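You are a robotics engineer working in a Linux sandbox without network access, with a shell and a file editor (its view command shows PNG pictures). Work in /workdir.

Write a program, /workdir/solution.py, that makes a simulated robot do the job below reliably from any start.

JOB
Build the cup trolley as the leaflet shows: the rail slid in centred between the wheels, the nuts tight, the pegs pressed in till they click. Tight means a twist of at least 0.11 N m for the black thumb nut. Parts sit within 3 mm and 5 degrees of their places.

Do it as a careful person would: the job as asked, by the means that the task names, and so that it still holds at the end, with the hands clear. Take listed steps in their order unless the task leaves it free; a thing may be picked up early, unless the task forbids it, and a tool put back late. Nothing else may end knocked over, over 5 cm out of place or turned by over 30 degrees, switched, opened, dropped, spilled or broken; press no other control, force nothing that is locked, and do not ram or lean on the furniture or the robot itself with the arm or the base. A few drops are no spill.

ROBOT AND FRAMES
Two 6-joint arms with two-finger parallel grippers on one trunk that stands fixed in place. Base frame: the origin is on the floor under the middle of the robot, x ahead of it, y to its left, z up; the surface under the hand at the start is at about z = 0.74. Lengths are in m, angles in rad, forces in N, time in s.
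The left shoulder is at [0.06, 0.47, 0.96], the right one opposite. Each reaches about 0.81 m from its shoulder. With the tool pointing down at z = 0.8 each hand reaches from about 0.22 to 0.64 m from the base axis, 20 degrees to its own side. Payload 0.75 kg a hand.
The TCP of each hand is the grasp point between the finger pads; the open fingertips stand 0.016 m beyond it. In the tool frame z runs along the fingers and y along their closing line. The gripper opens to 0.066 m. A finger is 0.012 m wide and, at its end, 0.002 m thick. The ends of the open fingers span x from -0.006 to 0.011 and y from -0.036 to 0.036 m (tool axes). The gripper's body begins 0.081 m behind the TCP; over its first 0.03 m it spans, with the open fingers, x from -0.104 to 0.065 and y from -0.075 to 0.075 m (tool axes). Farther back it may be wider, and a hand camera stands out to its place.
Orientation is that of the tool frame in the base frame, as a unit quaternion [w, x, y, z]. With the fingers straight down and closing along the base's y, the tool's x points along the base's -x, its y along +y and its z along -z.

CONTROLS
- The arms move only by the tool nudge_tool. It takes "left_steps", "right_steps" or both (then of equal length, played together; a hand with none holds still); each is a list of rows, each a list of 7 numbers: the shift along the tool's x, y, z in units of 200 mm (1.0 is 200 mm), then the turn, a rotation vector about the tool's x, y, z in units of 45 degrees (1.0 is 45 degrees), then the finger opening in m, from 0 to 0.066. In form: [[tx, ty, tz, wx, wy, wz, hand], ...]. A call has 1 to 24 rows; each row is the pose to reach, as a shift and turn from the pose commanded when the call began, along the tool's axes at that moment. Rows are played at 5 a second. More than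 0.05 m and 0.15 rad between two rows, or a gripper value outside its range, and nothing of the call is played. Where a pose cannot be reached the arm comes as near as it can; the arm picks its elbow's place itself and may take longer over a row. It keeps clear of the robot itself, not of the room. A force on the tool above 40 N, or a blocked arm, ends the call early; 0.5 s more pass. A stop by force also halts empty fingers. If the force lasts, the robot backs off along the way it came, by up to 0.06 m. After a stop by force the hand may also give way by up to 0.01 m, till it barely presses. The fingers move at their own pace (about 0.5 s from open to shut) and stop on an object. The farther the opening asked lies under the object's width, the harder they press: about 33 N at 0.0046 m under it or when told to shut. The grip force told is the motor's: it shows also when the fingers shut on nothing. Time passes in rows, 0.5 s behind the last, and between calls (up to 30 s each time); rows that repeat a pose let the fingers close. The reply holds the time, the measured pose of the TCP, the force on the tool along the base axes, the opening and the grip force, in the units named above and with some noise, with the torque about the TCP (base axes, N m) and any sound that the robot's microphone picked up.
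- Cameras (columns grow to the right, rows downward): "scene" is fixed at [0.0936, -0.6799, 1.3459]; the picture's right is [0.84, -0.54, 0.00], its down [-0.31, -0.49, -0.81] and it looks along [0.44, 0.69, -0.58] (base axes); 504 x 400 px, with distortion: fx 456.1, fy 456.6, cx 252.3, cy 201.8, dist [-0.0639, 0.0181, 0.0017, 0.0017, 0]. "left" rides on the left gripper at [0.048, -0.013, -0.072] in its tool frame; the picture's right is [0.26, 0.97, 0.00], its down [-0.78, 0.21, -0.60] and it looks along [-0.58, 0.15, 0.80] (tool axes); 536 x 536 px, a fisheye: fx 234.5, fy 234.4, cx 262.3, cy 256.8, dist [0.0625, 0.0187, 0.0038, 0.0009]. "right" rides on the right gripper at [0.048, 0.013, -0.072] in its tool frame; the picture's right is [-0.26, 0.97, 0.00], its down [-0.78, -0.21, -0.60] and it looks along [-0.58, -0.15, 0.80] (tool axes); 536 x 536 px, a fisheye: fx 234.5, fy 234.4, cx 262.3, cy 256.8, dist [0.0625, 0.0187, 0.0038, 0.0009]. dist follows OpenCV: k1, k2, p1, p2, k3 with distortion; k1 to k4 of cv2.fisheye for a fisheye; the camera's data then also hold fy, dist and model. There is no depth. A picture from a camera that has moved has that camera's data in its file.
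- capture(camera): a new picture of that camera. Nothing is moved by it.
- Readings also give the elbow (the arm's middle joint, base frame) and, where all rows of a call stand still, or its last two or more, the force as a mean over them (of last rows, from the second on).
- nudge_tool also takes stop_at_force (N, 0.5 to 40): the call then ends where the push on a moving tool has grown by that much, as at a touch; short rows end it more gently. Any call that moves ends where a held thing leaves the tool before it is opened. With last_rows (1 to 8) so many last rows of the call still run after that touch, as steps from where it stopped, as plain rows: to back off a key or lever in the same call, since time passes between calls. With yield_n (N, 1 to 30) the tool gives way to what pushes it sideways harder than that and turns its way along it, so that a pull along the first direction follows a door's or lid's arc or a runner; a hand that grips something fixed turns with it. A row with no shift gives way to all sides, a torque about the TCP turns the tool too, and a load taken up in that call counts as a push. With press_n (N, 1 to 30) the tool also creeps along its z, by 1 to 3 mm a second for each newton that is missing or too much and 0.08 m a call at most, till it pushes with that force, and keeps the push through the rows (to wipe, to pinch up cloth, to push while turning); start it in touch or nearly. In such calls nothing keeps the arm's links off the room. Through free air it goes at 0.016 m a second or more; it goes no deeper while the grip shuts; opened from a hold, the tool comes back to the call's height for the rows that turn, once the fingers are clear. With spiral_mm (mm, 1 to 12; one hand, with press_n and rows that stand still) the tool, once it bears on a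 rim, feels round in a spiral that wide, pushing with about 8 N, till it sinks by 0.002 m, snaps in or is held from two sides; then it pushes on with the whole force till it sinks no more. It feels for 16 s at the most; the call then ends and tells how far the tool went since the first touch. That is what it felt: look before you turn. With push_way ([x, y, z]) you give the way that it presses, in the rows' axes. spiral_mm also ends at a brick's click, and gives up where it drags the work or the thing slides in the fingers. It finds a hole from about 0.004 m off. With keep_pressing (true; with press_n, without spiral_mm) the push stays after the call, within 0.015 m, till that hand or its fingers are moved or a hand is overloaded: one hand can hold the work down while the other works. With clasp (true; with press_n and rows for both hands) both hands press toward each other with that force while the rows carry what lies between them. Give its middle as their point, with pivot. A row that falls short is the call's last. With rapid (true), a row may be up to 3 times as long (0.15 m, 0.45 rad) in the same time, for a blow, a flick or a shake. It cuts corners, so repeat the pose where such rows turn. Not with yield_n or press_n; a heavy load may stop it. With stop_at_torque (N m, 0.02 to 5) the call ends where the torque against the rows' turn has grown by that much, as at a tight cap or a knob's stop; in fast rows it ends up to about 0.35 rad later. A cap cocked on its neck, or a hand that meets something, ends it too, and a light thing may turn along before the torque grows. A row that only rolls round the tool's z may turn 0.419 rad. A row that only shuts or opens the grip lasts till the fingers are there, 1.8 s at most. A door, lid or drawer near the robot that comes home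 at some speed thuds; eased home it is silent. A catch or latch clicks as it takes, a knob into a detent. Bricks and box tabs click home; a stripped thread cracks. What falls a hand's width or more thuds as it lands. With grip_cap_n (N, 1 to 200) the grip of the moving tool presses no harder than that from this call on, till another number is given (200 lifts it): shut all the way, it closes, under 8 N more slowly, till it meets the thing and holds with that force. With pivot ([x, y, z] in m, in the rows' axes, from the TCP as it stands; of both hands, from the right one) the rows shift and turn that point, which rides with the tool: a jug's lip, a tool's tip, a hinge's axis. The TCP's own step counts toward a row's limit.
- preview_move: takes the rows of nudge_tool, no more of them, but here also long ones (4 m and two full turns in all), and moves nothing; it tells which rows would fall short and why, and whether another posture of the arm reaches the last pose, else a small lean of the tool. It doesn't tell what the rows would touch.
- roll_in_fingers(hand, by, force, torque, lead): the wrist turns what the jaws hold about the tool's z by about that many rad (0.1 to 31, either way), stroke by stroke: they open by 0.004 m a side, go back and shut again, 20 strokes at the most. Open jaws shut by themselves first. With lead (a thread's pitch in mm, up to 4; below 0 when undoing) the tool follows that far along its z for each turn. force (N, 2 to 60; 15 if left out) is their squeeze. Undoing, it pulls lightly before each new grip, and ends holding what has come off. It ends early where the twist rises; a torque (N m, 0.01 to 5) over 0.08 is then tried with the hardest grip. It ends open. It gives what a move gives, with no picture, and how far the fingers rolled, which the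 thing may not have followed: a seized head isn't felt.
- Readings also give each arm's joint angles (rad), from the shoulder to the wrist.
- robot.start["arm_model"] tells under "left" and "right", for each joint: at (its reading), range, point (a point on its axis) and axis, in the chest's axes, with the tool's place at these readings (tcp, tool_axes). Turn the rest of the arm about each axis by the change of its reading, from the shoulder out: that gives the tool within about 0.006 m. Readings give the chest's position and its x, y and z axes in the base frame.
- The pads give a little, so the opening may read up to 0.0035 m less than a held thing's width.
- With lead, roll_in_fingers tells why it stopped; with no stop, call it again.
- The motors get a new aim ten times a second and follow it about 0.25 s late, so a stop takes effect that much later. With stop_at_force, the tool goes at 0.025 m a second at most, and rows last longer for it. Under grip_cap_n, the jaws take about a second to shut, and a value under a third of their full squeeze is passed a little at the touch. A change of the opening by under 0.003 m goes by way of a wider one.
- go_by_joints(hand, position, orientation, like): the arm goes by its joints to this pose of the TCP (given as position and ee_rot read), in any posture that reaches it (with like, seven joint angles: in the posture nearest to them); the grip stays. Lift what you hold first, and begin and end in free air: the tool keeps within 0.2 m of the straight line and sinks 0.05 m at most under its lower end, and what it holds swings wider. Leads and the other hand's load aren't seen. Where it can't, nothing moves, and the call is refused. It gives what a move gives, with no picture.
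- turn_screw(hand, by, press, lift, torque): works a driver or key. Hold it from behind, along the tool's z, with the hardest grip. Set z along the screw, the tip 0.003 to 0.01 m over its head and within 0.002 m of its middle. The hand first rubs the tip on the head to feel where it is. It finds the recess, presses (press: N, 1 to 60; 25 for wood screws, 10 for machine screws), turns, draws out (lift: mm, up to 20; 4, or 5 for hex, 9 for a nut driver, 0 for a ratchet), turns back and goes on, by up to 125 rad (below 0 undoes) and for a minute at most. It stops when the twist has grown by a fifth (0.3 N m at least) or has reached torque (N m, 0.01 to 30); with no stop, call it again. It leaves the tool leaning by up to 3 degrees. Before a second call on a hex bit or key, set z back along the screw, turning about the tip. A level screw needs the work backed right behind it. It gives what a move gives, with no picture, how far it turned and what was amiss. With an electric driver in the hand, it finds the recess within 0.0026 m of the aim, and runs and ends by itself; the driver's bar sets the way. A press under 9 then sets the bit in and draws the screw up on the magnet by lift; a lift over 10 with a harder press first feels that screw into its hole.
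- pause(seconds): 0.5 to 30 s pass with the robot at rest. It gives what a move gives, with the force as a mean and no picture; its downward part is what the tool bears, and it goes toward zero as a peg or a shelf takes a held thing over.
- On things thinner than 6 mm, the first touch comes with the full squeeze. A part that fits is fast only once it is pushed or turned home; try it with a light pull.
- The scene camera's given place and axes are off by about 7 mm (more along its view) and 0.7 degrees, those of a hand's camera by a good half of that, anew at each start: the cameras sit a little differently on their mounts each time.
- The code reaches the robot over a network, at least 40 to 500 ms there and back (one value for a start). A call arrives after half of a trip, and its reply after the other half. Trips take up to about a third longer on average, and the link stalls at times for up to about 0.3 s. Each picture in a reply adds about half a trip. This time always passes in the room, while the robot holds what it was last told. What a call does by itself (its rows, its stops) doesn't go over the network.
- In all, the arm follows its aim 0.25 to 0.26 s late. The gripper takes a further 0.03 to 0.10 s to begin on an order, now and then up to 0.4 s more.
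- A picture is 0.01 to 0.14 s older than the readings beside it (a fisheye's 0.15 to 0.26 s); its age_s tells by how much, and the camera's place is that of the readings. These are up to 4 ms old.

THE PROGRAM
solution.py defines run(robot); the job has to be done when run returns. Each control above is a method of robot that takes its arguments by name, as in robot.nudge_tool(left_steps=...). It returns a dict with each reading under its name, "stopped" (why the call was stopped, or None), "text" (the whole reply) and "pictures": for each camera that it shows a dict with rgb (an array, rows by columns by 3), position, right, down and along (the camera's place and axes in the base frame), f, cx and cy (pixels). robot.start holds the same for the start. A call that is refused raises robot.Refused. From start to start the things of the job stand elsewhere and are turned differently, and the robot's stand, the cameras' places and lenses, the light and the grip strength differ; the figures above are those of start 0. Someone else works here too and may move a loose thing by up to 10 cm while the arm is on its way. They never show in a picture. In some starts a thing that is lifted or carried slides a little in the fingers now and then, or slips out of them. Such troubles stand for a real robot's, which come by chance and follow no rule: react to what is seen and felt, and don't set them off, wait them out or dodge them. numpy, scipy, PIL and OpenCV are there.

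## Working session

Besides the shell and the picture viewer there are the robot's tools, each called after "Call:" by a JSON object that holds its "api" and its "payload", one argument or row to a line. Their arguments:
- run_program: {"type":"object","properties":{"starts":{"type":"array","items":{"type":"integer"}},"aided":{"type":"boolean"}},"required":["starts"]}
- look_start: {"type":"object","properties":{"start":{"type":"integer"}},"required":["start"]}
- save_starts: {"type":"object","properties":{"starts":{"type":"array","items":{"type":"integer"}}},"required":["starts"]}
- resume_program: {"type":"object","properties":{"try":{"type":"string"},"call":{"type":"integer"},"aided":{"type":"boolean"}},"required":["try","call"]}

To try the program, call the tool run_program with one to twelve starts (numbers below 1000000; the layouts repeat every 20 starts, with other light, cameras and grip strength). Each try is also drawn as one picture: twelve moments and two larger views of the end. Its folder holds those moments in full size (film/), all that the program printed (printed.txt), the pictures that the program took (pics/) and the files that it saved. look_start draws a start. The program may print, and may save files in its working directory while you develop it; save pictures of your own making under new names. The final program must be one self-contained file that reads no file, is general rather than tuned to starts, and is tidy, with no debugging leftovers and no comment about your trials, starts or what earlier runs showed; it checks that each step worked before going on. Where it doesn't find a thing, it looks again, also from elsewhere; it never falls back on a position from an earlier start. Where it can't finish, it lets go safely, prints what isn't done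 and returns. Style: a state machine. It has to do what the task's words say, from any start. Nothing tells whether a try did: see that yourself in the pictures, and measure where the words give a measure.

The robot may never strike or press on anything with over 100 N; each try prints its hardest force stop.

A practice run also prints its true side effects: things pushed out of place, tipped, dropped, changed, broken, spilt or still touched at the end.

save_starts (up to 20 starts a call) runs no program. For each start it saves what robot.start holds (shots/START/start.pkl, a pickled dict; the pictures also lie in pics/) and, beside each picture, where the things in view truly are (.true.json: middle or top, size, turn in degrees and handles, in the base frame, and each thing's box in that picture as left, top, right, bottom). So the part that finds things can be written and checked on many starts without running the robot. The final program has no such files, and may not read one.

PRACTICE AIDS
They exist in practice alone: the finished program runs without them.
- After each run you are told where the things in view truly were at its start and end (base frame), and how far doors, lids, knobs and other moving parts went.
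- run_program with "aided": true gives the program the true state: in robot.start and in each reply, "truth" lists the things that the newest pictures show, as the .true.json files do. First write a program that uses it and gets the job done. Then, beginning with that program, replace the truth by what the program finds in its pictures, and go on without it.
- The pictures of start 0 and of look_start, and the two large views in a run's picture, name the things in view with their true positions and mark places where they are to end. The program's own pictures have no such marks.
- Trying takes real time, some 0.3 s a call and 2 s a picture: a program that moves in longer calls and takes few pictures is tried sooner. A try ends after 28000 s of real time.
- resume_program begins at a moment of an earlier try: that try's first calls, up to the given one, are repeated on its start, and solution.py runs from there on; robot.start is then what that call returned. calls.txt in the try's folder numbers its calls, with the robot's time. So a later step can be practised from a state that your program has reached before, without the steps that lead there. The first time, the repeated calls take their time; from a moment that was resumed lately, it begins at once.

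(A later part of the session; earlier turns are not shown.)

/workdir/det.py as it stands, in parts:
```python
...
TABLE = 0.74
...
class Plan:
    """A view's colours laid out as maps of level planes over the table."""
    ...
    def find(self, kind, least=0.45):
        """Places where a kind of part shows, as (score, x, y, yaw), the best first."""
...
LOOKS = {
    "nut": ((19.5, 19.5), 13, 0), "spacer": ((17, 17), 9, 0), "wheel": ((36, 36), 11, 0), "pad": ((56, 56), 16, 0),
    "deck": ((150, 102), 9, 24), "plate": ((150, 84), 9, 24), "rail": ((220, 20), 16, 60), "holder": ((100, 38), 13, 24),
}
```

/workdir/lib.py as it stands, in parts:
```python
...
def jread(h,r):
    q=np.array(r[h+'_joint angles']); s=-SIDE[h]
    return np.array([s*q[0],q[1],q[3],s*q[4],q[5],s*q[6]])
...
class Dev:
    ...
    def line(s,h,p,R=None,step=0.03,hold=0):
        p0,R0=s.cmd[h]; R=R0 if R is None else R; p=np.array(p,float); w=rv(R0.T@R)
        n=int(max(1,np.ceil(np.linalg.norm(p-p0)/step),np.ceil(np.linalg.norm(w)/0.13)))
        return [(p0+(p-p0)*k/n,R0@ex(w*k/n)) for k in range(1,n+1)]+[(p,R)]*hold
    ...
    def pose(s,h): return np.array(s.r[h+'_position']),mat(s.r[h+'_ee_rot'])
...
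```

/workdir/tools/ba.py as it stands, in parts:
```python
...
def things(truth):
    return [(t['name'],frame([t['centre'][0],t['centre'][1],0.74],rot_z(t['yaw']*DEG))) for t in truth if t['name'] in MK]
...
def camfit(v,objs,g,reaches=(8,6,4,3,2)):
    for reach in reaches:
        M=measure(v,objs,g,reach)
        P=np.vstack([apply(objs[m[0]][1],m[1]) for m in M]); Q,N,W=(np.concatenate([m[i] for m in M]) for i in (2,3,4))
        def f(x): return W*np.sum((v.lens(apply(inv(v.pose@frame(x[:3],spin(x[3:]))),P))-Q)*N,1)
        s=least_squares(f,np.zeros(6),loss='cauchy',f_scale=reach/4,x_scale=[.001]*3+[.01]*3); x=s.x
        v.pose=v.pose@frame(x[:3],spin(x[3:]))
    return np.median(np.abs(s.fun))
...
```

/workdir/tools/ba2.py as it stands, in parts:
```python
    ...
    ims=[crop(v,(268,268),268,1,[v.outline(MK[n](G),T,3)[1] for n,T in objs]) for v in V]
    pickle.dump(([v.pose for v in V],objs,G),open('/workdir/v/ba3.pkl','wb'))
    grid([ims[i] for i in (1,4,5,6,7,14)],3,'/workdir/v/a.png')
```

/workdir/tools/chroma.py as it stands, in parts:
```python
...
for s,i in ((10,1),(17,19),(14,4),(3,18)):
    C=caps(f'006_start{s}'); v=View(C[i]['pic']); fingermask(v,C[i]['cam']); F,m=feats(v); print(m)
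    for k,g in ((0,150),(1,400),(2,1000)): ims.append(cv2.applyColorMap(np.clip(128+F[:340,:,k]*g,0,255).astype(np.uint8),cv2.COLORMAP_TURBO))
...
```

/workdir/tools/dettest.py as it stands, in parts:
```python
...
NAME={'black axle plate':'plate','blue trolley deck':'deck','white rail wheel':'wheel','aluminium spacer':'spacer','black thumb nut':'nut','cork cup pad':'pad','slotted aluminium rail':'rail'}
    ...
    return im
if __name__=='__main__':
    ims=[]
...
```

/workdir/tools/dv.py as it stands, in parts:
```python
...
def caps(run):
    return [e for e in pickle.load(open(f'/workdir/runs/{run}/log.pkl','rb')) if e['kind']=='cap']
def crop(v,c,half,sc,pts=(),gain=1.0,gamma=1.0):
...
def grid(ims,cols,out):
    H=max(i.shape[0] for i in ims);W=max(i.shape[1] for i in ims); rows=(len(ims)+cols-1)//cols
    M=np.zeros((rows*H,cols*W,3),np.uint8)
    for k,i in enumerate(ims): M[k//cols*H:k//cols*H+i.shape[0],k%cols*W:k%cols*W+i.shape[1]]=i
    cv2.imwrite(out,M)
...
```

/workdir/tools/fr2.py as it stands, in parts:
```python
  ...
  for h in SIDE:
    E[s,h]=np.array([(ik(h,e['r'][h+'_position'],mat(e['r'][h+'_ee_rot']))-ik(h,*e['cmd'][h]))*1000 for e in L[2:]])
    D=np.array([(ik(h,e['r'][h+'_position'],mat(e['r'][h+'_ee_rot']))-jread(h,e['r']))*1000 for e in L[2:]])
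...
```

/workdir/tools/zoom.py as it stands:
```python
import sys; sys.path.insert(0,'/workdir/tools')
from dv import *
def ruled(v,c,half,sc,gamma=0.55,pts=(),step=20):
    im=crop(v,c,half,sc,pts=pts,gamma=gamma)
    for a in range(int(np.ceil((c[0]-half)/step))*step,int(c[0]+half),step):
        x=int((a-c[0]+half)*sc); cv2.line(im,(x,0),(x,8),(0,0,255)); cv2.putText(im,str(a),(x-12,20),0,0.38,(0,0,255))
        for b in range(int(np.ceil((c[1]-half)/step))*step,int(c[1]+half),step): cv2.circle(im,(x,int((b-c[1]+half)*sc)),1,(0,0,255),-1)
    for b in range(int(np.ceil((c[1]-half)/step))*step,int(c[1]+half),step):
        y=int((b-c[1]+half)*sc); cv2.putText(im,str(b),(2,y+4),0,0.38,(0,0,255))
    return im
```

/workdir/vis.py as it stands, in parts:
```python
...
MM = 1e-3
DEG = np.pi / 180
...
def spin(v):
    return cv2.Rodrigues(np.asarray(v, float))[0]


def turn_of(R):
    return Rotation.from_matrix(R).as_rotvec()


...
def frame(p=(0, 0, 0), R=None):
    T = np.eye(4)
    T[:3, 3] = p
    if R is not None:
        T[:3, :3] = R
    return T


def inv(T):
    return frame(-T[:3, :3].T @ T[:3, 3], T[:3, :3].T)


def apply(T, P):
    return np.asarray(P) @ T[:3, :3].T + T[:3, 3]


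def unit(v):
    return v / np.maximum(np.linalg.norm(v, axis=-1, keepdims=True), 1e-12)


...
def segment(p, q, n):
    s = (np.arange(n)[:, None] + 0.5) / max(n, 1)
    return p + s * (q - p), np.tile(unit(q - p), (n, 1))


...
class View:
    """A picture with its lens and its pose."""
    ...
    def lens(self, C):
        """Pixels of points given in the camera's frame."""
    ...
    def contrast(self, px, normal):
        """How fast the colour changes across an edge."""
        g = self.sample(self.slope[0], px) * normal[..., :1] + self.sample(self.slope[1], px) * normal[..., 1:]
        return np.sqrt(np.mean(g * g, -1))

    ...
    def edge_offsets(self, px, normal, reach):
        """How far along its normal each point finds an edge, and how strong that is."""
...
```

View /workdir/v/a.png

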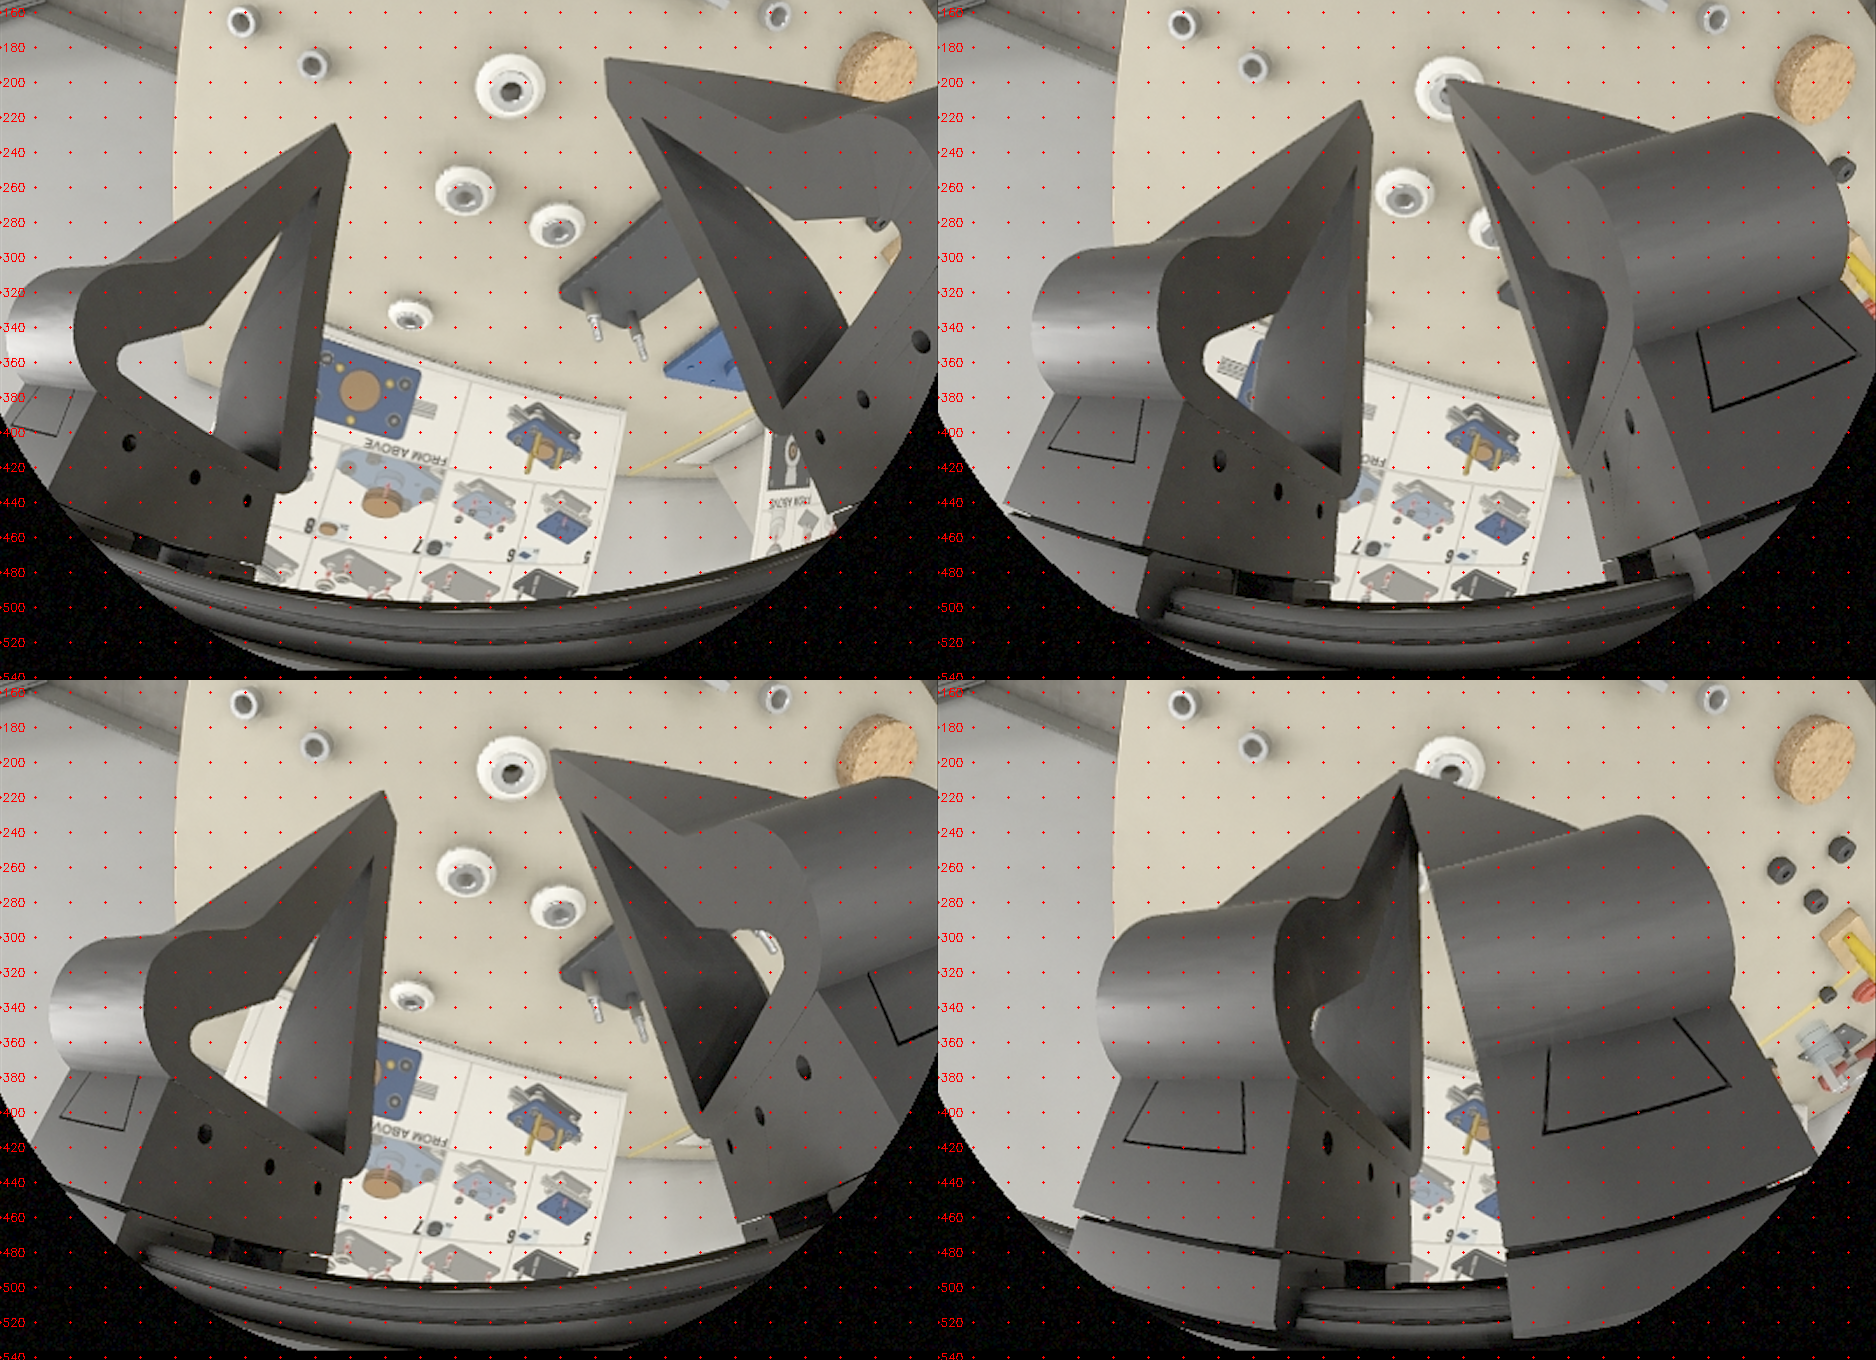

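```bash
cd /workdir && cat > tools/fing.py <<'E'
import sys; sys.path.insert(0,'/workdir/tools')
from zoom import *
from scipy.optimize import least_squares
C=[c for c in caps('006_start9') if c['tag']=='f']
V=[View(c['pic']) for c in C]
def tool(c):
    r=c['last'];h=c['cam']; return frame(r[h+'_position'],lib.mat(r[h+'_ee_rot']))
M0=inv(tool(C[0]))@V[0].told
off={0:(0,0),2:(938,0),1:(0,680),3:(938,680)}
L={(0,-1):dict(tn=(335,124),tf=(350,154),bf=(307,478),ap=(321,188),bc=(278,471),no=(205,324),h1=(129,443),h2=(195,477),h3=(247,501),be=(185,258),q2=(56,436),kn=(97,389),k1=(265,567),k0=(276,494)),
(0,1):dict(tn=(605,59),tf=(607,96),ap=(642,118),bc=(783,408),no=(795,219),h1=(921,342),h2=(863,399),h3=(820,437),be=(775,131),k1=(832,510)),
(2,-1):dict(tn=(1361,99),tf=(1373,133),ap=(1357,165),bc=(1340,476),h1=(1219,461),h2=(1278,492),h3=(1319,511),no=(1268,315),q1=(1049,449),q2=(1134,462),bf=(1359,480),be=(1265,235),kn=(1185,400),ko=(1055,393),lo=(1003,502),ln=(1146,547),k1=(1334,580),k0=(1338,500)),
(2,1):dict(tn=(1448,80),ap=(1472,143),bc=(1574,447),h1=(1630,421),h2=(1608,464),no=(1549,267),q2=(1713,410),q1=(1858,353),be=(1528,175),kn=(1634,347),ko=(1834,285),ln=(1699,527),k1=(1603,562)),
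(1,-1):dict(tn=(385,791),tf=(397,824),ap=(373,855),bc=(345,1157),h1=(205,1134),h2=(269,1167),h3=(318,1189),no=(274,999),q1=(60,1118),q2=(124,1130),bf=(367,1162),kn=(171,1080),ko=(73,1069),k1=(333,1254),k0=(340,1179)),
(1,1):dict(tn=(551,749),tf=(555,786),ap=(582,812),bc=(703,1111),h1=(803,1068),h2=(760,1115),h3=(730,1146),no=(695,927),q2=(899,1044),kn=(818,990),be=(680,836),k1=(738,1221)),
(3,-1):dict(tn=(1402,770),bc=(1411,1152),h1=(1327,1143),h2=(1370,1171),h3=(1399,1191),q1=(1125,1141),q2=(1244,1153),kn=(1298,1081),ko=(1123,1075),lo=(1075,1206),ln=(1279,1240)),
(3,1):dict(q2=(1544,1134),q1=(1730,1086),kn=(1479,1056),ko=(1732,1001),ln=(1507,1247),lo=(1818,1156))}
names=sorted({k for d in L.values() for k in d}); g=[c['last'][c['cam']+'_grip_width'] for c in C]
obs=[(i,s,names.index(k),np.array([(p[0]-off[i][0])/1.75,(p[1]-off[i][1]+150)/1.75+67])) for (i,s),d in L.items() for k,p in d.items()]
def f(x):
    M=M0@frame(x[:3]*MM,spin(x[3:6]*DEG)); P=x[6:].reshape(-1,3)*MM
    r=[V[0].lens(apply(inv(M),(P[k]+[0,g[i]/2,0])*[1,s,1]))-p for i,s,k,p in obs]
    return np.r_[np.ravel(r),x[:3]/3,x[3:6]/0.3]
s=least_squares(f,np.r_[np.zeros(6),np.tile([0,5,-30],len(names))],loss='soft_l1')
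print(np.round(M0,4)); print(s.x[:6].round(2),np.sqrt(np.mean(s.fun**2)))
for n,p in zip(names,s.x[6:].reshape(-1,3)): print(n,p.round(1))
print(np.round(inv(tool(C[4]))@V[4].told,4))
E
python3 tools/fing.py
```

```text
[[-0.2564 -0.7766 -0.5755  0.0489]
 [ 0.9666 -0.2066 -0.1517  0.0131]
 [-0.0011 -0.5952  0.8036 -0.072 ]
 [ 0.      0.      0.      1.    ]]
[-5.59  0.58  0.42  0.02  0.41 -0.23] 1.1347747656389666
ap [ 5.9  1.7 -2.6]
bc [-12.6   6.7 -55.7]
be [ 23.    4.7 -38.5]
bf [-23.1   7.7 -53.9]
h1 [ 16.2   7.1 -62.2]
h2 [  4.5   7.  -62.1]
h3 [ -6.8   6.8 -62.2]
k0 [-15.4   8.3 -58.9]
k1 [-14.2   7.3 -70.6]
kn [ 23.4   6.8 -59.4]
ko [ 23.1  24.9 -59.3]
ln [ 23.2   6.7 -71. ]
lo [ 23.5  24.6 -70.7]
no [ 14.7   5.2 -44.1]
q1 [ 23.4  21.6 -65.1]
q2 [ 23.7   9.8 -65.1]
tf [ 3.5 -0.5 14. ]
tn [12.1  0.1 15.5]
[[ 2.568e-01 -7.765e-01 -5.755e-01  4.830e-02]
 [ 9.665e-01  2.058e-01  1.535e-01 -1.260e-02]
 [-8.000e-04 -5.956e-01  8.033e-01 -7.250e-02]
 [ 0.000e+00  0.000e+00  0.000e+00  1.000e+00]]
```

```bash
cd /workdir && cat > tools/fing2.py <<'E'
import sys; sys.path.insert(0,'/workdir/tools')
from zoom import *
def nominal(h):
    s=1 if h=='right' else -1
    R=np.array([[-0.2566*s,-0.7766,-0.5755],[0.9665,-0.2062*s,-0.1526*s],[0,-0.5954,0.8034]])
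    return frame([0.0485,0.0129*s,-0.0722],Rotation.from_matrix(R).as_matrix())
SEG=np.array([[[3.5,-0.5,14],[-23.1,7.7,-53.9]],[[12.1,0.1,15.5],[3.5,-0.5,14]],[[12.3,1.7,15.3],[23,22,-30]],[[5.9,1.7,-2.6],[-12.6,6.7,-55.7]],[[5.9,1.7,-2.6],[14.7,5.2,-44.1]],[[-15.4,8.3,-58.9],[-14.2,7.3,-70.6]]],float)
NP=[30,6,22,20,16,6]
def pts(SEG,g):
    P=[];T=[];I=[];S=[];U=[]
    for s in (-1,1):
        for k,(a,b) in enumerate(SEG):
            u=np.linspace(0.12,0.88,NP[k]) if k==1 else np.linspace(0.05,0.85,NP[k])
            P.append(((a+u[:,None]*(b-a))*MM+[0,g/2,0])*[1,s,1]); T.append(np.tile(unit(b-a)*[1,s,1],(NP[k],1))); I+=[k]*NP[k]; S+=[s]*NP[k]; U+=list(u)
    return np.vstack(P),np.vstack(T),np.array(I),np.array(S),np.array(U)
def proj(v,M,P,T):
    px=v.lens(apply(inv(M),P)); a=unit(v.lens(apply(inv(M),P+1e-4*T))-px); return px,np.c_[-a[:,1],a[:,0]]
def coarse(v,M,g):
    P,T,*_=pts(SEG,g); px,N=proj(v,M,P,T); C=apply(inv(M),P)
    a=np.arange(-9,9.1,0.75)*MM; D=np.array([(x,y,z) for x in a for y in a for z in np.arange(-9,9.1,1.5)*MM])
    sc=np.sqrt(v.contrast(v.lens(C[None]-D[:,None]),N[None])).sum(1); return M@frame(D[sc.argmax()])
if __name__=='__main__':
    G=[]
    for s in range(20):
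        st=pickle.load(open(f'/workdir/shots/{s}/start.pkl','rb'))
        for h in ('left','right'):
            pics=[(View(st['pictures'][h]),0.066)]
            if s in (2,3,5,8,9,10,14,17):
                for c in caps(f'006_start{s}'):
                    if c['cam']==h and c['tag'] in('survey','f'): pics.append((View(c['pic']),float(c['last'][h+'_grip_width']) if c['last'][h+'_grip_width']<0.06 else 0.066))
            pics=[p for p in pics if p[1]>0.01]
            G.append(dict(h=h,s=s,pics=pics,M=coarse(pics[0][0],nominal(h),0.066)))
    ns=SEG.size
    for reach in (8,6,5,4,3,3,2,2,2,2,2,2):
        n=ns+6*len(G); H=np.zeros((n,n)); b=np.zeros(n); RR=[];II=[]
        for i,g in enumerate(G):
            for v,op in g['pics']:
                P,T,I,S,U=pts(SEG,op); px,N=proj(v,g['M'],P,T); d,st=v.edge_offsets(px,N,reach)
                w=np.minimum(st/8,1)*(st>2)/np.sqrt(1+(d/(reach/4))**2)/0.6/np.sqrt(len(g['pics']))
                J=np.zeros((len(P),n))
                for j in range(6):
                    x=np.zeros(6);x[j]=1e-5; J[:,ns+6*i+j]=np.sum((v.lens(apply(inv(g['M']@frame(x[:3],spin(x[3:]))),P))-px)*N,1)/1e-5
                for j in range(3):
                    e=np.zeros((len(P),3)); e[:,j]=1e-5*(S if j==1 else 1); q=np.sum((v.lens(apply(inv(g['M']),P+e))-px)*N,1)/1e-2
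                    J[np.arange(len(P)),6*I+j]=q*(1-U); J[np.arange(len(P)),6*I+3+j]=q*U
                J*=w[:,None]; H+=J.T@J; b+=J.T@(w*d); RR.append(np.where(st>2,d,np.nan)); II=I
            D=inv(nominal(g['h']))@g['M']; x0=np.r_[D[:3,3],turn_of(D[:3,:3])]; pr=1/np.array([0.002,0.002,0.003]+[0.25*DEG]*3)**2; k=ns+6*i+np.arange(6)
            H[k,k]+=pr; b[k]-=pr*x0; g['x']=x0
        H[np.arange(ns),np.arange(ns)]+=0.05
        for k,(a,c) in enumerate(SEG):
            t=unit(c-a)
            for e in (0,3): H[6*k+e:6*k+e+3,6*k+e:6*k+e+3]+=100*np.outer(t,t)
        x=np.linalg.solve(H,b); SEG+=x[:ns].reshape(SEG.shape)
        for i,g in enumerate(G): y=x[ns+6*i:][:6]; g['M']=g['M']@frame(y[:3],spin(y[3:]))
        RR=np.array(RR); print(reach,[round(float(np.nanmedian(np.abs(RR[:,II==k]))),2) for k in range(len(SEG))])
    print(SEG.round(2).tolist()); X=np.array([g['x'] for g in G])/([MM]*3+[DEG]*3)
    for o in (0,1): print(X[o::2].mean(0).round(2),X[o::2].std(0).round(2))
    pickle.dump((SEG,{(g['s'],g['h']):g['M'] for g in G}),open('/workdir/v/fing.pkl','wb'))
    ims=[]
    for i in (0,5,18,19,21,34):
        g=G[i]; v,op=g['pics'][-1]; ims.append(crop(v,(268,330),210,1.5,[proj(v,g['M'],*pts(SEG,op)[:2])[0]],gamma=0.6))
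    grid(ims,3,'/workdir/v/a.png')
    print(st if 0 else {k:pickle.load(open('/workdir/shots/0/start.pkl','rb'))['pictures']['left'][k] for k in ('position','right','down','along')})
E
time python3 tools/fing2.py
```

```text
8 [0.67, 0.64, 1.4, 0.79, 1.41, 0.74]
6 [0.14, 0.25, 0.32, 0.15, 0.55, 0.17]
5 [0.1, 0.15, 0.11, 0.13, 0.18, 0.08]
4 [0.1, 0.14, 0.09, 0.12, 0.12, 0.07]
3 [0.1, 0.14, 0.09, 0.12, 0.12, 0.07]
3 [0.1, 0.14, 0.09, 0.12, 0.12, 0.07]
2 [0.1, 0.14, 0.09, 0.12, 0.11, 0.07]
2 [0.1, 0.14, 0.09, 0.11, 0.11, 0.07]
2 [0.1, 0.13, 0.09, 0.11, 0.11, 0.07]
2 [0.1, 0.13, 0.09, 0.11, 0.11, 0.07]
2 [0.1, 0.13, 0.09, 0.11, 0.11, 0.07]
2 [0.1, 0.14, 0.09, 0.11, 0.11, 0.06]
[[[-0.6, -0.07, 15.64], [-25.41, 6.7, -53.14]], [[12.04, 0.14, 15.46], [3.18, -0.03, 15.64]], [[9.12, 2.57, 14.94], [18.41, 22.0, -31.09]], [[2.95, 1.86, -1.55], [-16.0, 6.98, -54.48]], [[2.94, 2.08, -3.18], [11.09, 6.18, -44.78]], [[-18.08, 7.64, -59.06], [-18.1, 7.64, -70.94]]]
[-0.21  0.48  0.28 -0.01  0.18  0.05] [1.76 2.23 4.86 0.25 0.16 0.22]
[-0.42 -0.44 -0.2  -0.01  0.12 -0.  ] [1.94 2.1  4.58 0.21 0.25 0.31]
{'position': array([0.3643, 0.2171, 1.0861]), 'right': array([-0.255 ,  0.9669,  0.0075]), 'down': array([0.7817, 0.2016, 0.5903]), 'along': array([ 0.5692,  0.1564, -0.8072])}
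real	0m11.284s
user	0m11.812s
sys	0m1.901s
```

View /workdir/v/a.png

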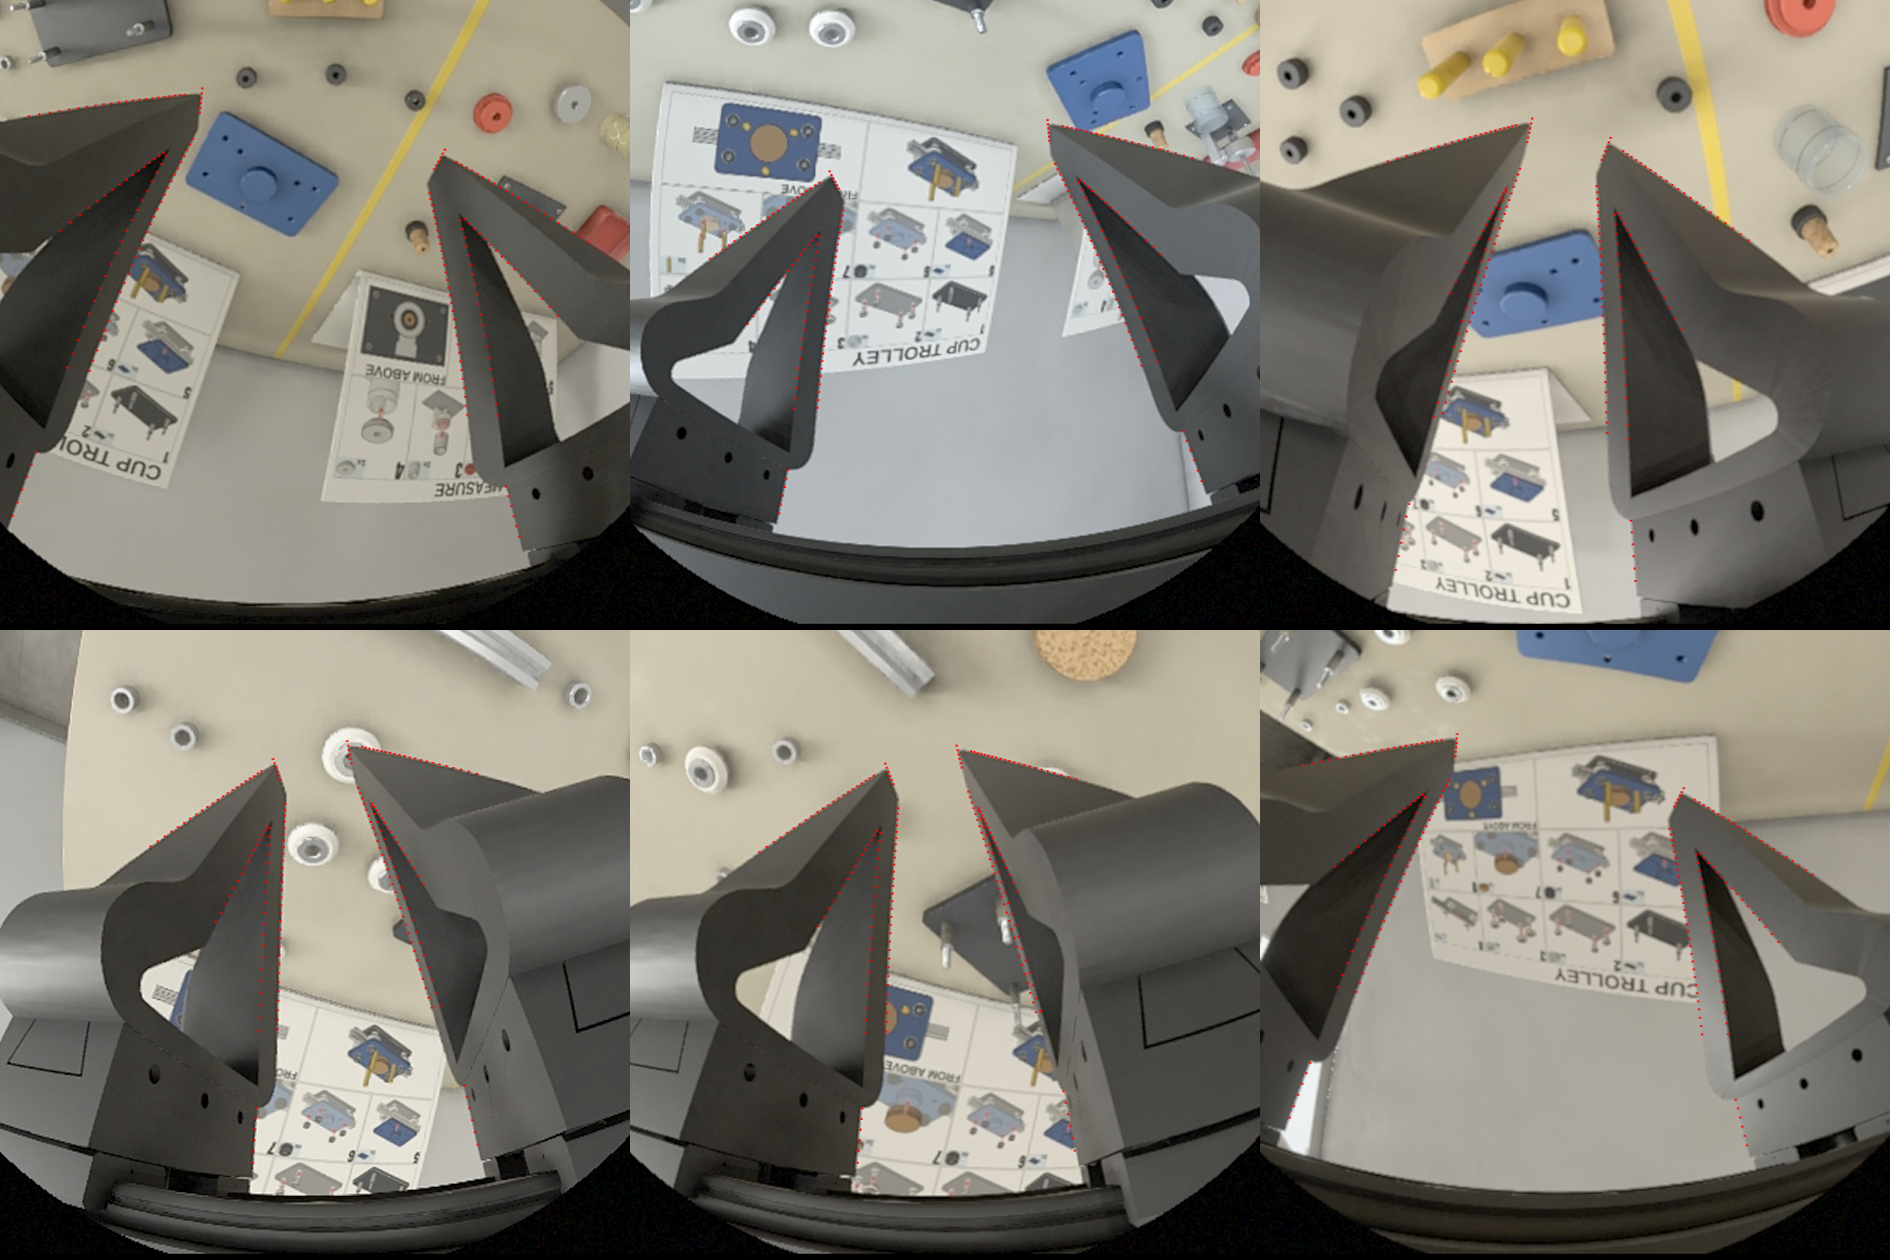

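```bash
cd /workdir
cat > hand.py <<'E'
from vis import *

SIDE = {"left": 1, "right": -1}
OPEN = 0.066

FINGER_EDGES = MM * np.array([
    [[-0.60, -0.07, 15.64], [-25.41, 6.70, -53.14]], [[9.10, 0.09, 15.52], [-0.60, -0.07, 15.64]],
    [[9.12, 2.57, 14.94], [18.41, 22.00, -31.09]], [[2.95, 1.86, -1.55], [-16.00, 6.98, -54.48]],
    [[2.94, 2.08, -3.18], [11.09, 6.18, -44.78]], [[-18.08, 7.64, -59.06], [-18.10, 7.64, -70.94]]])
FINGER_HULLS = [MM * np.array(h) for h in (
    [[-0.6, 0, 15.6], [9.1, 0, 15.6], [9.1, 2.6, 15], [-0.6, 2.6, 15], [20, 25, -38.5], [20, 4.7, -38.5],
     [-25.4, 6.7, -53], [-25.4, 9, -53], [-23, 7.5, -59], [20, 25, -59]],
    [[x, y, z] for y in (5.5, 25) for x, z in ((20, -38.5), (24, -41.5), (26.5, -46), (26.5, -52), (20.5, -71), (-18, -71))])]
SLIDE_HULL = MM * np.array([[x, y, z] for x in (-40, 21) for y in (-60, 60) for z in (-71, -85)])


def mount(hand):
    """Where a hand's camera is meant to sit in the tool frame."""
    s = -SIDE[hand]
    axes = [[-0.2566 * s, -0.7766, -0.5755], [0.9665, -0.2062 * s, -0.1526 * s], [0, -0.5954, 0.8034]]
    return frame([0.0485, 0.0129 * s, -0.0722], Rotation.from_matrix(axes).as_matrix())


def both_fingers(P, opening):
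    return [(P + [0, opening / 2, 0]) * [1, s, 1] for s in (-1, 1)]


def fit_mount(views, nominal):
    """The camera's true place on the hand, from the outlines of the open fingers."""
    lines = [segment(p + 0.05 * (q - p), q - 0.15 * (q - p), 6 + int(np.linalg.norm(q - p) / 0.003))
             for edges in both_fingers(FINGER_EDGES, OPEN) for p, q in edges]
    P, T = (np.vstack([line[k] for line in lines]) for k in (0, 1))
    lens = views[0].lens

    def project(x):
        seen = inv(nominal @ moved(x))
        px = lens(apply(seen, P))
        along = unit(lens(apply(seen, P + 1e-4 * T)) - px)
        return px, np.c_[-along[:, 1], along[:, 0]]

    side = np.arange(-7.5, 7.6, 0.75)
    shifts = MM * np.stack(np.meshgrid(side, side, np.arange(-18, 18.1, 1.5)), -1).reshape(-1, 3)
    px = lens(apply(inv(nominal), P)[None] - shifts[:, None])
    normal = project(np.zeros(6))[1][None]
    x = np.r_[shifts[np.argmax(sum(np.sqrt(v.contrast(px, normal)).sum(1) for v in views[:3]))], 0, 0, 0]
    prior = np.diag(1 / np.array([2 * MM, 2 * MM, 4.7 * MM] + [0.25 * DEG] * 3) ** 2)
    for reach in (6, 5, 4, 3, 2, 2, 2):
        px, normal = project(x)
        J = np.array([np.sum((project(x + d)[0] - px) * normal, 1) for d in 1e-5 * np.eye(6)]).T / 1e-5
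        H, b = prior.copy(), -prior @ x
        for view in views:
            offset, strength = view.edge_offsets(px, normal, reach)
            w = np.minimum(strength / 8, 1) ** 2 / (1 + (4 * offset / reach) ** 2) / 0.36 / len(views)
            H, b = H + J.T @ (w[:, None] * J), b + J.T @ (w * offset)
        x = x + np.linalg.solve(H, b)
    return nominal @ moved(x)


def finger_mask(view, camera, opening):
    """Which pixels look past the hand."""
    clear = np.zeros(view.rgb.shape[:2], np.uint8)
    cv2.circle(clear, tuple(int(c) for c in view.centre), 293, 1, -1)
    for hull in [h for piece in FINGER_HULLS for h in both_fingers(piece, opening)] + [SLIDE_HULL]:
        C = apply(inv(camera), hull)
        C[:, 2] = np.maximum(C[:, 2], MM)
        C = unit(C[cv2.convexHull((C[:, :2] / C[:, 2:]).astype(np.float32), returnPoints=False)[:, 0]])
        rim = np.vstack([segment(p, q, 40)[0] for p, q in zip(C, np.roll(C, -1, 0))])
        cv2.fillPoly(clear, [np.round(view.lens(rim)).astype(np.int32)], 0)
    return cv2.erode(clear, cv2.getStructuringElement(cv2.MORPH_ELLIPSE, (7, 7)), borderValue=0)
E
python3 - <<'E'
s=open('vis.py').read()
if 'def moved' not in s:
    s=s.replace('''def inv(T):''','''def moved(x):
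    """The motion by a shift and a rotation vector."""
    return frame(x[:3], spin(x[3:]))


def inv(T):''')
open('vis.py','w').write(s)
E
python3 - <<'E'
import sys,time; sys.path.insert(0,'/workdir/tools')
from zoom import *
from hand import *
ims=[]
for s,h in ((9,'right'),(10,'left'),(17,'left')):
    C=[c for c in caps(f'006_start{s}') if c['cam']==h]
    t=time.time(); M=fit_mount([View(c['pic']) for c in C if c['tag']=='survey'],mount(h)); print(time.time()-t,(inv(mount(h))@M)[:3,3]*1e3)
    for c in ([c for c in C if c['tag']=='f'][::2]+[C[-1]] if s<17 else C[:2]):
        v=View(c['pic']); m=finger_mask(v,M,c['last'][h+'_grip_width']); cs,_=cv2.findContours(m,cv2.RETR_LIST,cv2.CHAIN_APPROX_NONE)
        ims.append(crop(v,(268,268),268,0.85,[np.vstack(cs)[:,0]],gamma=0.6))
grid(ims,4,'v/a.png')
E
```

```text
0.6272823810577393 [-3.98877826  2.50529893  1.14987198]
0.48567819595336914 [-2.81036866 -2.84215212 -4.52167626]
0.45348167419433594 [-0.47798848  0.26571912 -1.06297823]
```

View /workdir/v/a.png

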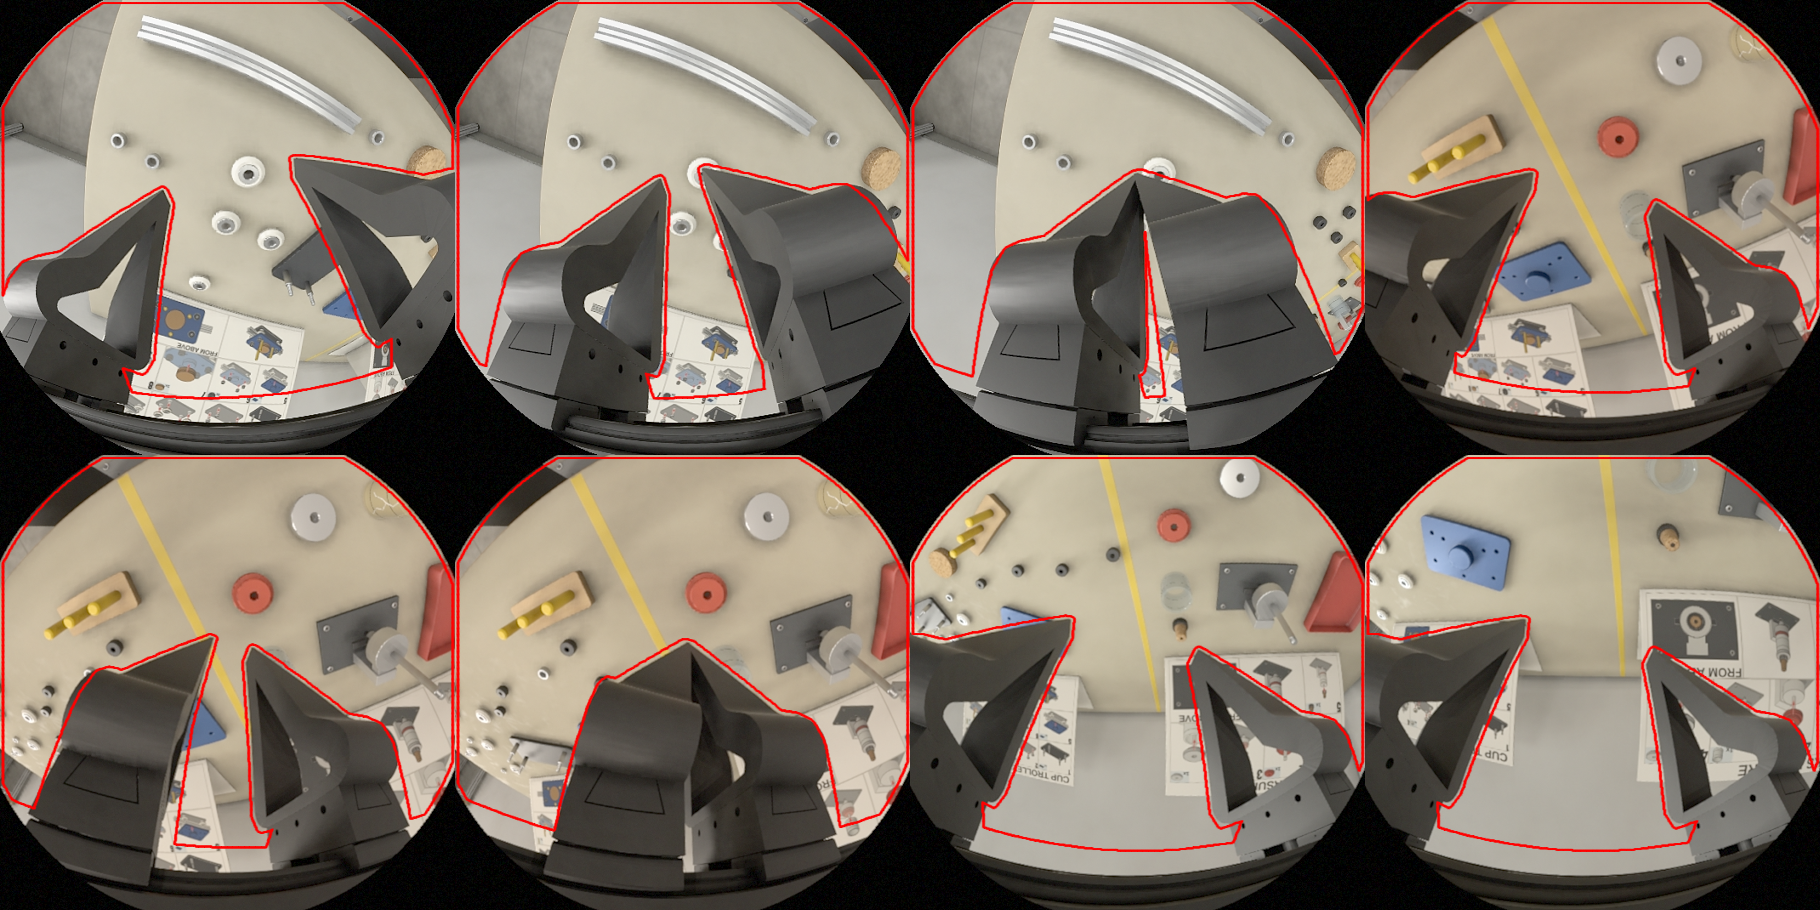

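```bash
cd /workdir && sed -i 's/(20, -38.5), (24, -41.5), (26.5, -46), (26.5, -52), (20.5, -71)/(20, -38.5), (24.5, -41), (27.5, -45.5), (27.5, -52), (20.5, -71)/' hand.py && cat > tools/cal1.py <<'E'
import sys,time; sys.path.insert(0,'/workdir/tools')
from dettest import *
from hand import *
import itertools
G.update(pickle.load(open('/workdir/v/ba3.pkl','rb'))[2]); G.update(sx=56,sy=26,hx=56,hy=26)
def run(s):
    C=[c for c in caps(f'006_start{s}') if c['cam']!='scene']; TT={}
    for c in C:
        for t in c['truth']:
            if t['name'] in NAME: TT[(t['name'],tuple(t['centre']))]=t
    TT=list(TT.values()); objs=things(TT); out=[]
    for h in SIDE:
        CC=[c for c in C if c['cam']==h]; M=fit_mount([View(c['pic']) for c in CC if c['tag']=='survey'],mount(h)); errs=[np.eye(4)]
        for c in CC:
            if c['tag']=='f': continue
            v=View(c['pic']); v.clear=finger_mask(v,M,OPEN); read=v.told@inv(mount(h)); E=errs[-1]
            v.pose=frame(read[:3,3]+E[:3,3],E[:3,:3]@read[:3,:3])@M; p0=v.pose.copy()
            P=Plan(v,cell=0.003); D=[]
            for k in ('nut','spacer','wheel','pad','deck','plate'):
                for sc,x,y,a in P.find(k,0.6):
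                    z=TABLE+LOOKS[k][1]*MM; d=unit(np.array([x,y,z])-v.pose[:3,3])
                    for t in TT:
                        w=np.array([t['centre'][0],t['centre'][1],z])
                        if NAME[t['name']]==k and d@unit(w-v.pose[:3,3])>np.cos(13*DEG): D.append((d,w))
            if len(D)<3: print(s,h,c['tag'],'few'); continue
            A=np.array([d[0] for d in D]); W=np.array([d[1] for d in D]); B=unit(W-v.pose[:3,3]); best=(-1,None)
            for i,j in itertools.combinations(range(len(D)),2):
                if A[i]@A[j]>0.99 or B[i]@B[j]>0.99: continue
                R=Rotation.align_vectors(B[[i,j]],A[[i,j]])[0]; e=np.linalg.norm(R.apply(A)-B,axis=1); sc=np.exp(-(e/0.04)**2).sum()-R.magnitude()*3
                if sc>best[0]: best=(sc,R,e<0.07)
            if best[1] is None: continue
            ok=best[2]; AC=A@p0[:3,:3]
            f=lambda x: np.r_[np.ravel(unit(apply(inv(p0@moved(x)),W[ok]))-AC[ok])/0.005,x[:3]/0.01]
            v.pose=p0@moved(least_squares(f,np.zeros(6),loss='soft_l1',x_scale=[.001]*3+[.01]*3).x)
            e=camfit(v,objs,G,(5,4,3,2,2)); T=v.pose@inv(M); E=frame(T[:3,3]-read[:3,3],T[:3,:3]@read[:3,:3].T)
            if e<0.25: errs.append(E)
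            out.append(dict(s=s,h=h,tag=c['tag'],read=read,true=T,M=M,e=e,n=int(ok.sum()),q=lib.jread(h,c['last']),idx=[k is c for k in C].index(True),cmd=c['cmd'][h]))
    return out,objs
if __name__=='__main__':
    from multiprocessing import Pool
    cv2.setNumThreads(1)
    R=Pool(2).map(run,(2,3,5,8,9,10,14,17)); pickle.dump(R,open('/workdir/v/cal1.pkl','wb'))
    for o in R[0][0]+R[1][0]: print(o['s'],o['h'],o['tag'],o['n'],round(o['e'],2),np.round((o['true'][:3,3]-o['read'][:3,3])*1e3,1),np.round(turn_of(o['true'][:3,:3]@o['read'][:3,:3].T)/DEG,2))
E
time OMP_NUM_THREADS=1 python3 tools/cal1.py
```

```text
3 left survey few
10 left survey few
10 left cal few
2 right survey few
2 right survey few
2 right survey few
2 right survey few
2 right cal few
2 right cal few
2 right cal few
2 right cal few
2 right cal few
2 right cal few
2 right cal few
2 right cal few
2 right play few
2 right play few
2 right play few
2 right play few
2 right play few
5 right cal few
9 left survey few
9 left cal few
9 left cal few
9 right survey few
9 right survey few
2 left survey 7 0.26 [ 3.8  0.6 -1.9] [ 1.81  0.62 -0.4 ]
2 left survey 4 0.5 [ 3.4  5.4 -6.1] [ 0.35  0.59 -0.38]
2 left survey 9 0.41 [ 2.1  1.3 -2.8] [ 1.35 -0.63 -0.3 ]
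2 left survey 6 0.41 [ 2.6 -0.7 -3.6] [ 1.36  0.3  -0.47]
2 left cal 5 0.47 [ 0.4 -1.2 -1.6] [ 1.6  -0.58 -0.2 ]
2 left cal 7 0.3 [ 3.7  0.8 -0.8] [ 1.39 -0.31 -0.62]
2 left cal 7 0.4 [ 2.9 -0.2 -2.8] [ 1.49  0.3  -0.93]
2 left cal 4 0.41 [ 2.7  1.2 -2. ] [ 1.5  -0.64 -0.3 ]
2 left cal 5 0.48 [ 2.7  4.4 -4. ] [ 0.62 -0.27 -0.98]
2 left cal 8 0.34 [ 3.3  1.8 -1.7] [ 1.8  -0.34 -0.44]
2 left cal 7 0.45 [ 2.   1.9 -2.8] [ 1.56 -0.41 -0.1 ]
2 left cal 6 0.39 [ 2.8  1.7 -2.4] [ 1.53 -0.23 -0.53]
2 left play 6 0.34 [ 2.4  0.7 -3.1] [ 1.63 -0.22 -0.46]
2 left play 6 0.31 [ 2.4  0.4 -3. ] [ 1.62 -0.26 -0.45]
2 left play 7 0.39 [ 2.6  0.7 -3. ] [ 1.67 -0.14 -0.5 ]
2 left play 6 0.41 [ 2.2  1.  -3.2] [ 1.55 -0.36 -0.5 ]
2 left play 8 0.33 [ 3.   0.7 -2.7] [ 1.55 -0.03 -0.48]
3 left survey 7 0.37 [ 0.3 -2.6  1. ] [-1.5  -1.58  1.34]
3 left survey 11 0.42 [-3.8 -4.5 -0.7] [-2.35 -0.99  1.2 ]
3 left survey 8 0.43 [-1.9 -4.4  2.5] [-2.01 -0.74  1.16]
3 left cal 8 0.41 [-0.8 -2.6 -0.8] [-1.73 -1.46  1.78]
3 left cal 7 0.47 [-0.5 -3.2 -3. ] [-1.49 -1.23  1.42]
3 left cal 9 0.44 [-3.5 -5.7  1.5] [-1.98 -0.72  1.36]
3 left cal 6 0.37 [-0.8 -1.1 -0.1] [-1.93 -1.77  1.43]
3 left cal 6 0.43 [-2.5 -2.8  2.1] [-1.67 -1.08  1.9 ]
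3 left cal 7 0.42 [-2.  -2.9  2.7] [-2.26 -0.93  1.19]
3 left cal 9 0.54 [-3.3 -4.6  0.2] [-2.4  -1.03  1.1 ]
3 left cal 6 0.4 [ 0.1 -0.4  0.3] [-1.59 -1.65  1.64]
3 left play 4 0.3 [-2.1 -3.1 -1.7] [-2.22 -1.53  1.34]
3 left play 4 0.26 [-1.6 -3.  -1.5] [-2.32 -1.43  1.22]
3 left play 6 0.35 [-2.2 -3.3 -1.9] [-2.18 -1.52  1.38]
3 left play 6 0.32 [-1.9 -3.3 -1.8] [-2.18 -1.53  1.32]
3 left play 6 0.33 [-2.  -3.3 -1.2] [-2.21 -1.39  1.3 ]
3 right survey 9 0.36 [3.2 2.1 2.8] [-0.43  0.59  1.41]
3 right survey 3 0.33 [1.8 1.2 0.2] [-0.37  0.1   1.37]
3 right survey 9 0.36 [-1.7  2.8  0.2] [-0.08 -0.53  1.43]
3 right survey 4 0.21 [0.5 1.5 1.9] [-0.55 -0.4   1.25]
3 right cal 3 0.31 [ 1.3 -0.8  0.3] [ 0.1  -0.56  1.3 ]
3 right cal 6 0.35 [0.2 1.  0.8] [-0.23 -0.25  1.33]
3 right cal 8 0.38 [0.5 0.9 0.3] [ 0.22 -0.    1.51]
3 right cal 10 0.38 [-0.8  1.4  0.2] [0.45 0.12 1.62]
3 right cal 5 0.34 [-0.6  1.7  1.4] [0.05 0.13 1.49]
3 right cal 7 0.33 [-0.3  0.8 -0.5] [0.39 0.02 1.52]
3 right cal 6 0.35 [-1.6  0.7  0.5] [ 0.2  -1.32  1.25]
3 right cal 5 0.33 [-1.1  0.7  2.8] [-0.2  -0.31  1.24]
3 right play 10 0.37 [0.5 2.  0. ] [ 0.39 -0.21  1.47]
3 right play 10 0.37 [-0.1  1.2  0.1] [ 0.3  -0.1   1.45]
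3 right play 9 0.38 [-0.2  1.5  0. ] [ 0.17 -0.12  1.41]
3 right play 9 0.4 [-0.2  1.4  0.1] [ 0.29 -0.09  1.45]
3 right play 7 0.37 [-0.4  1.1  0.3] [ 0.23 -0.26  1.47]
real	3m29.657s
user	6m50.996s
sys	0m3.385s
```

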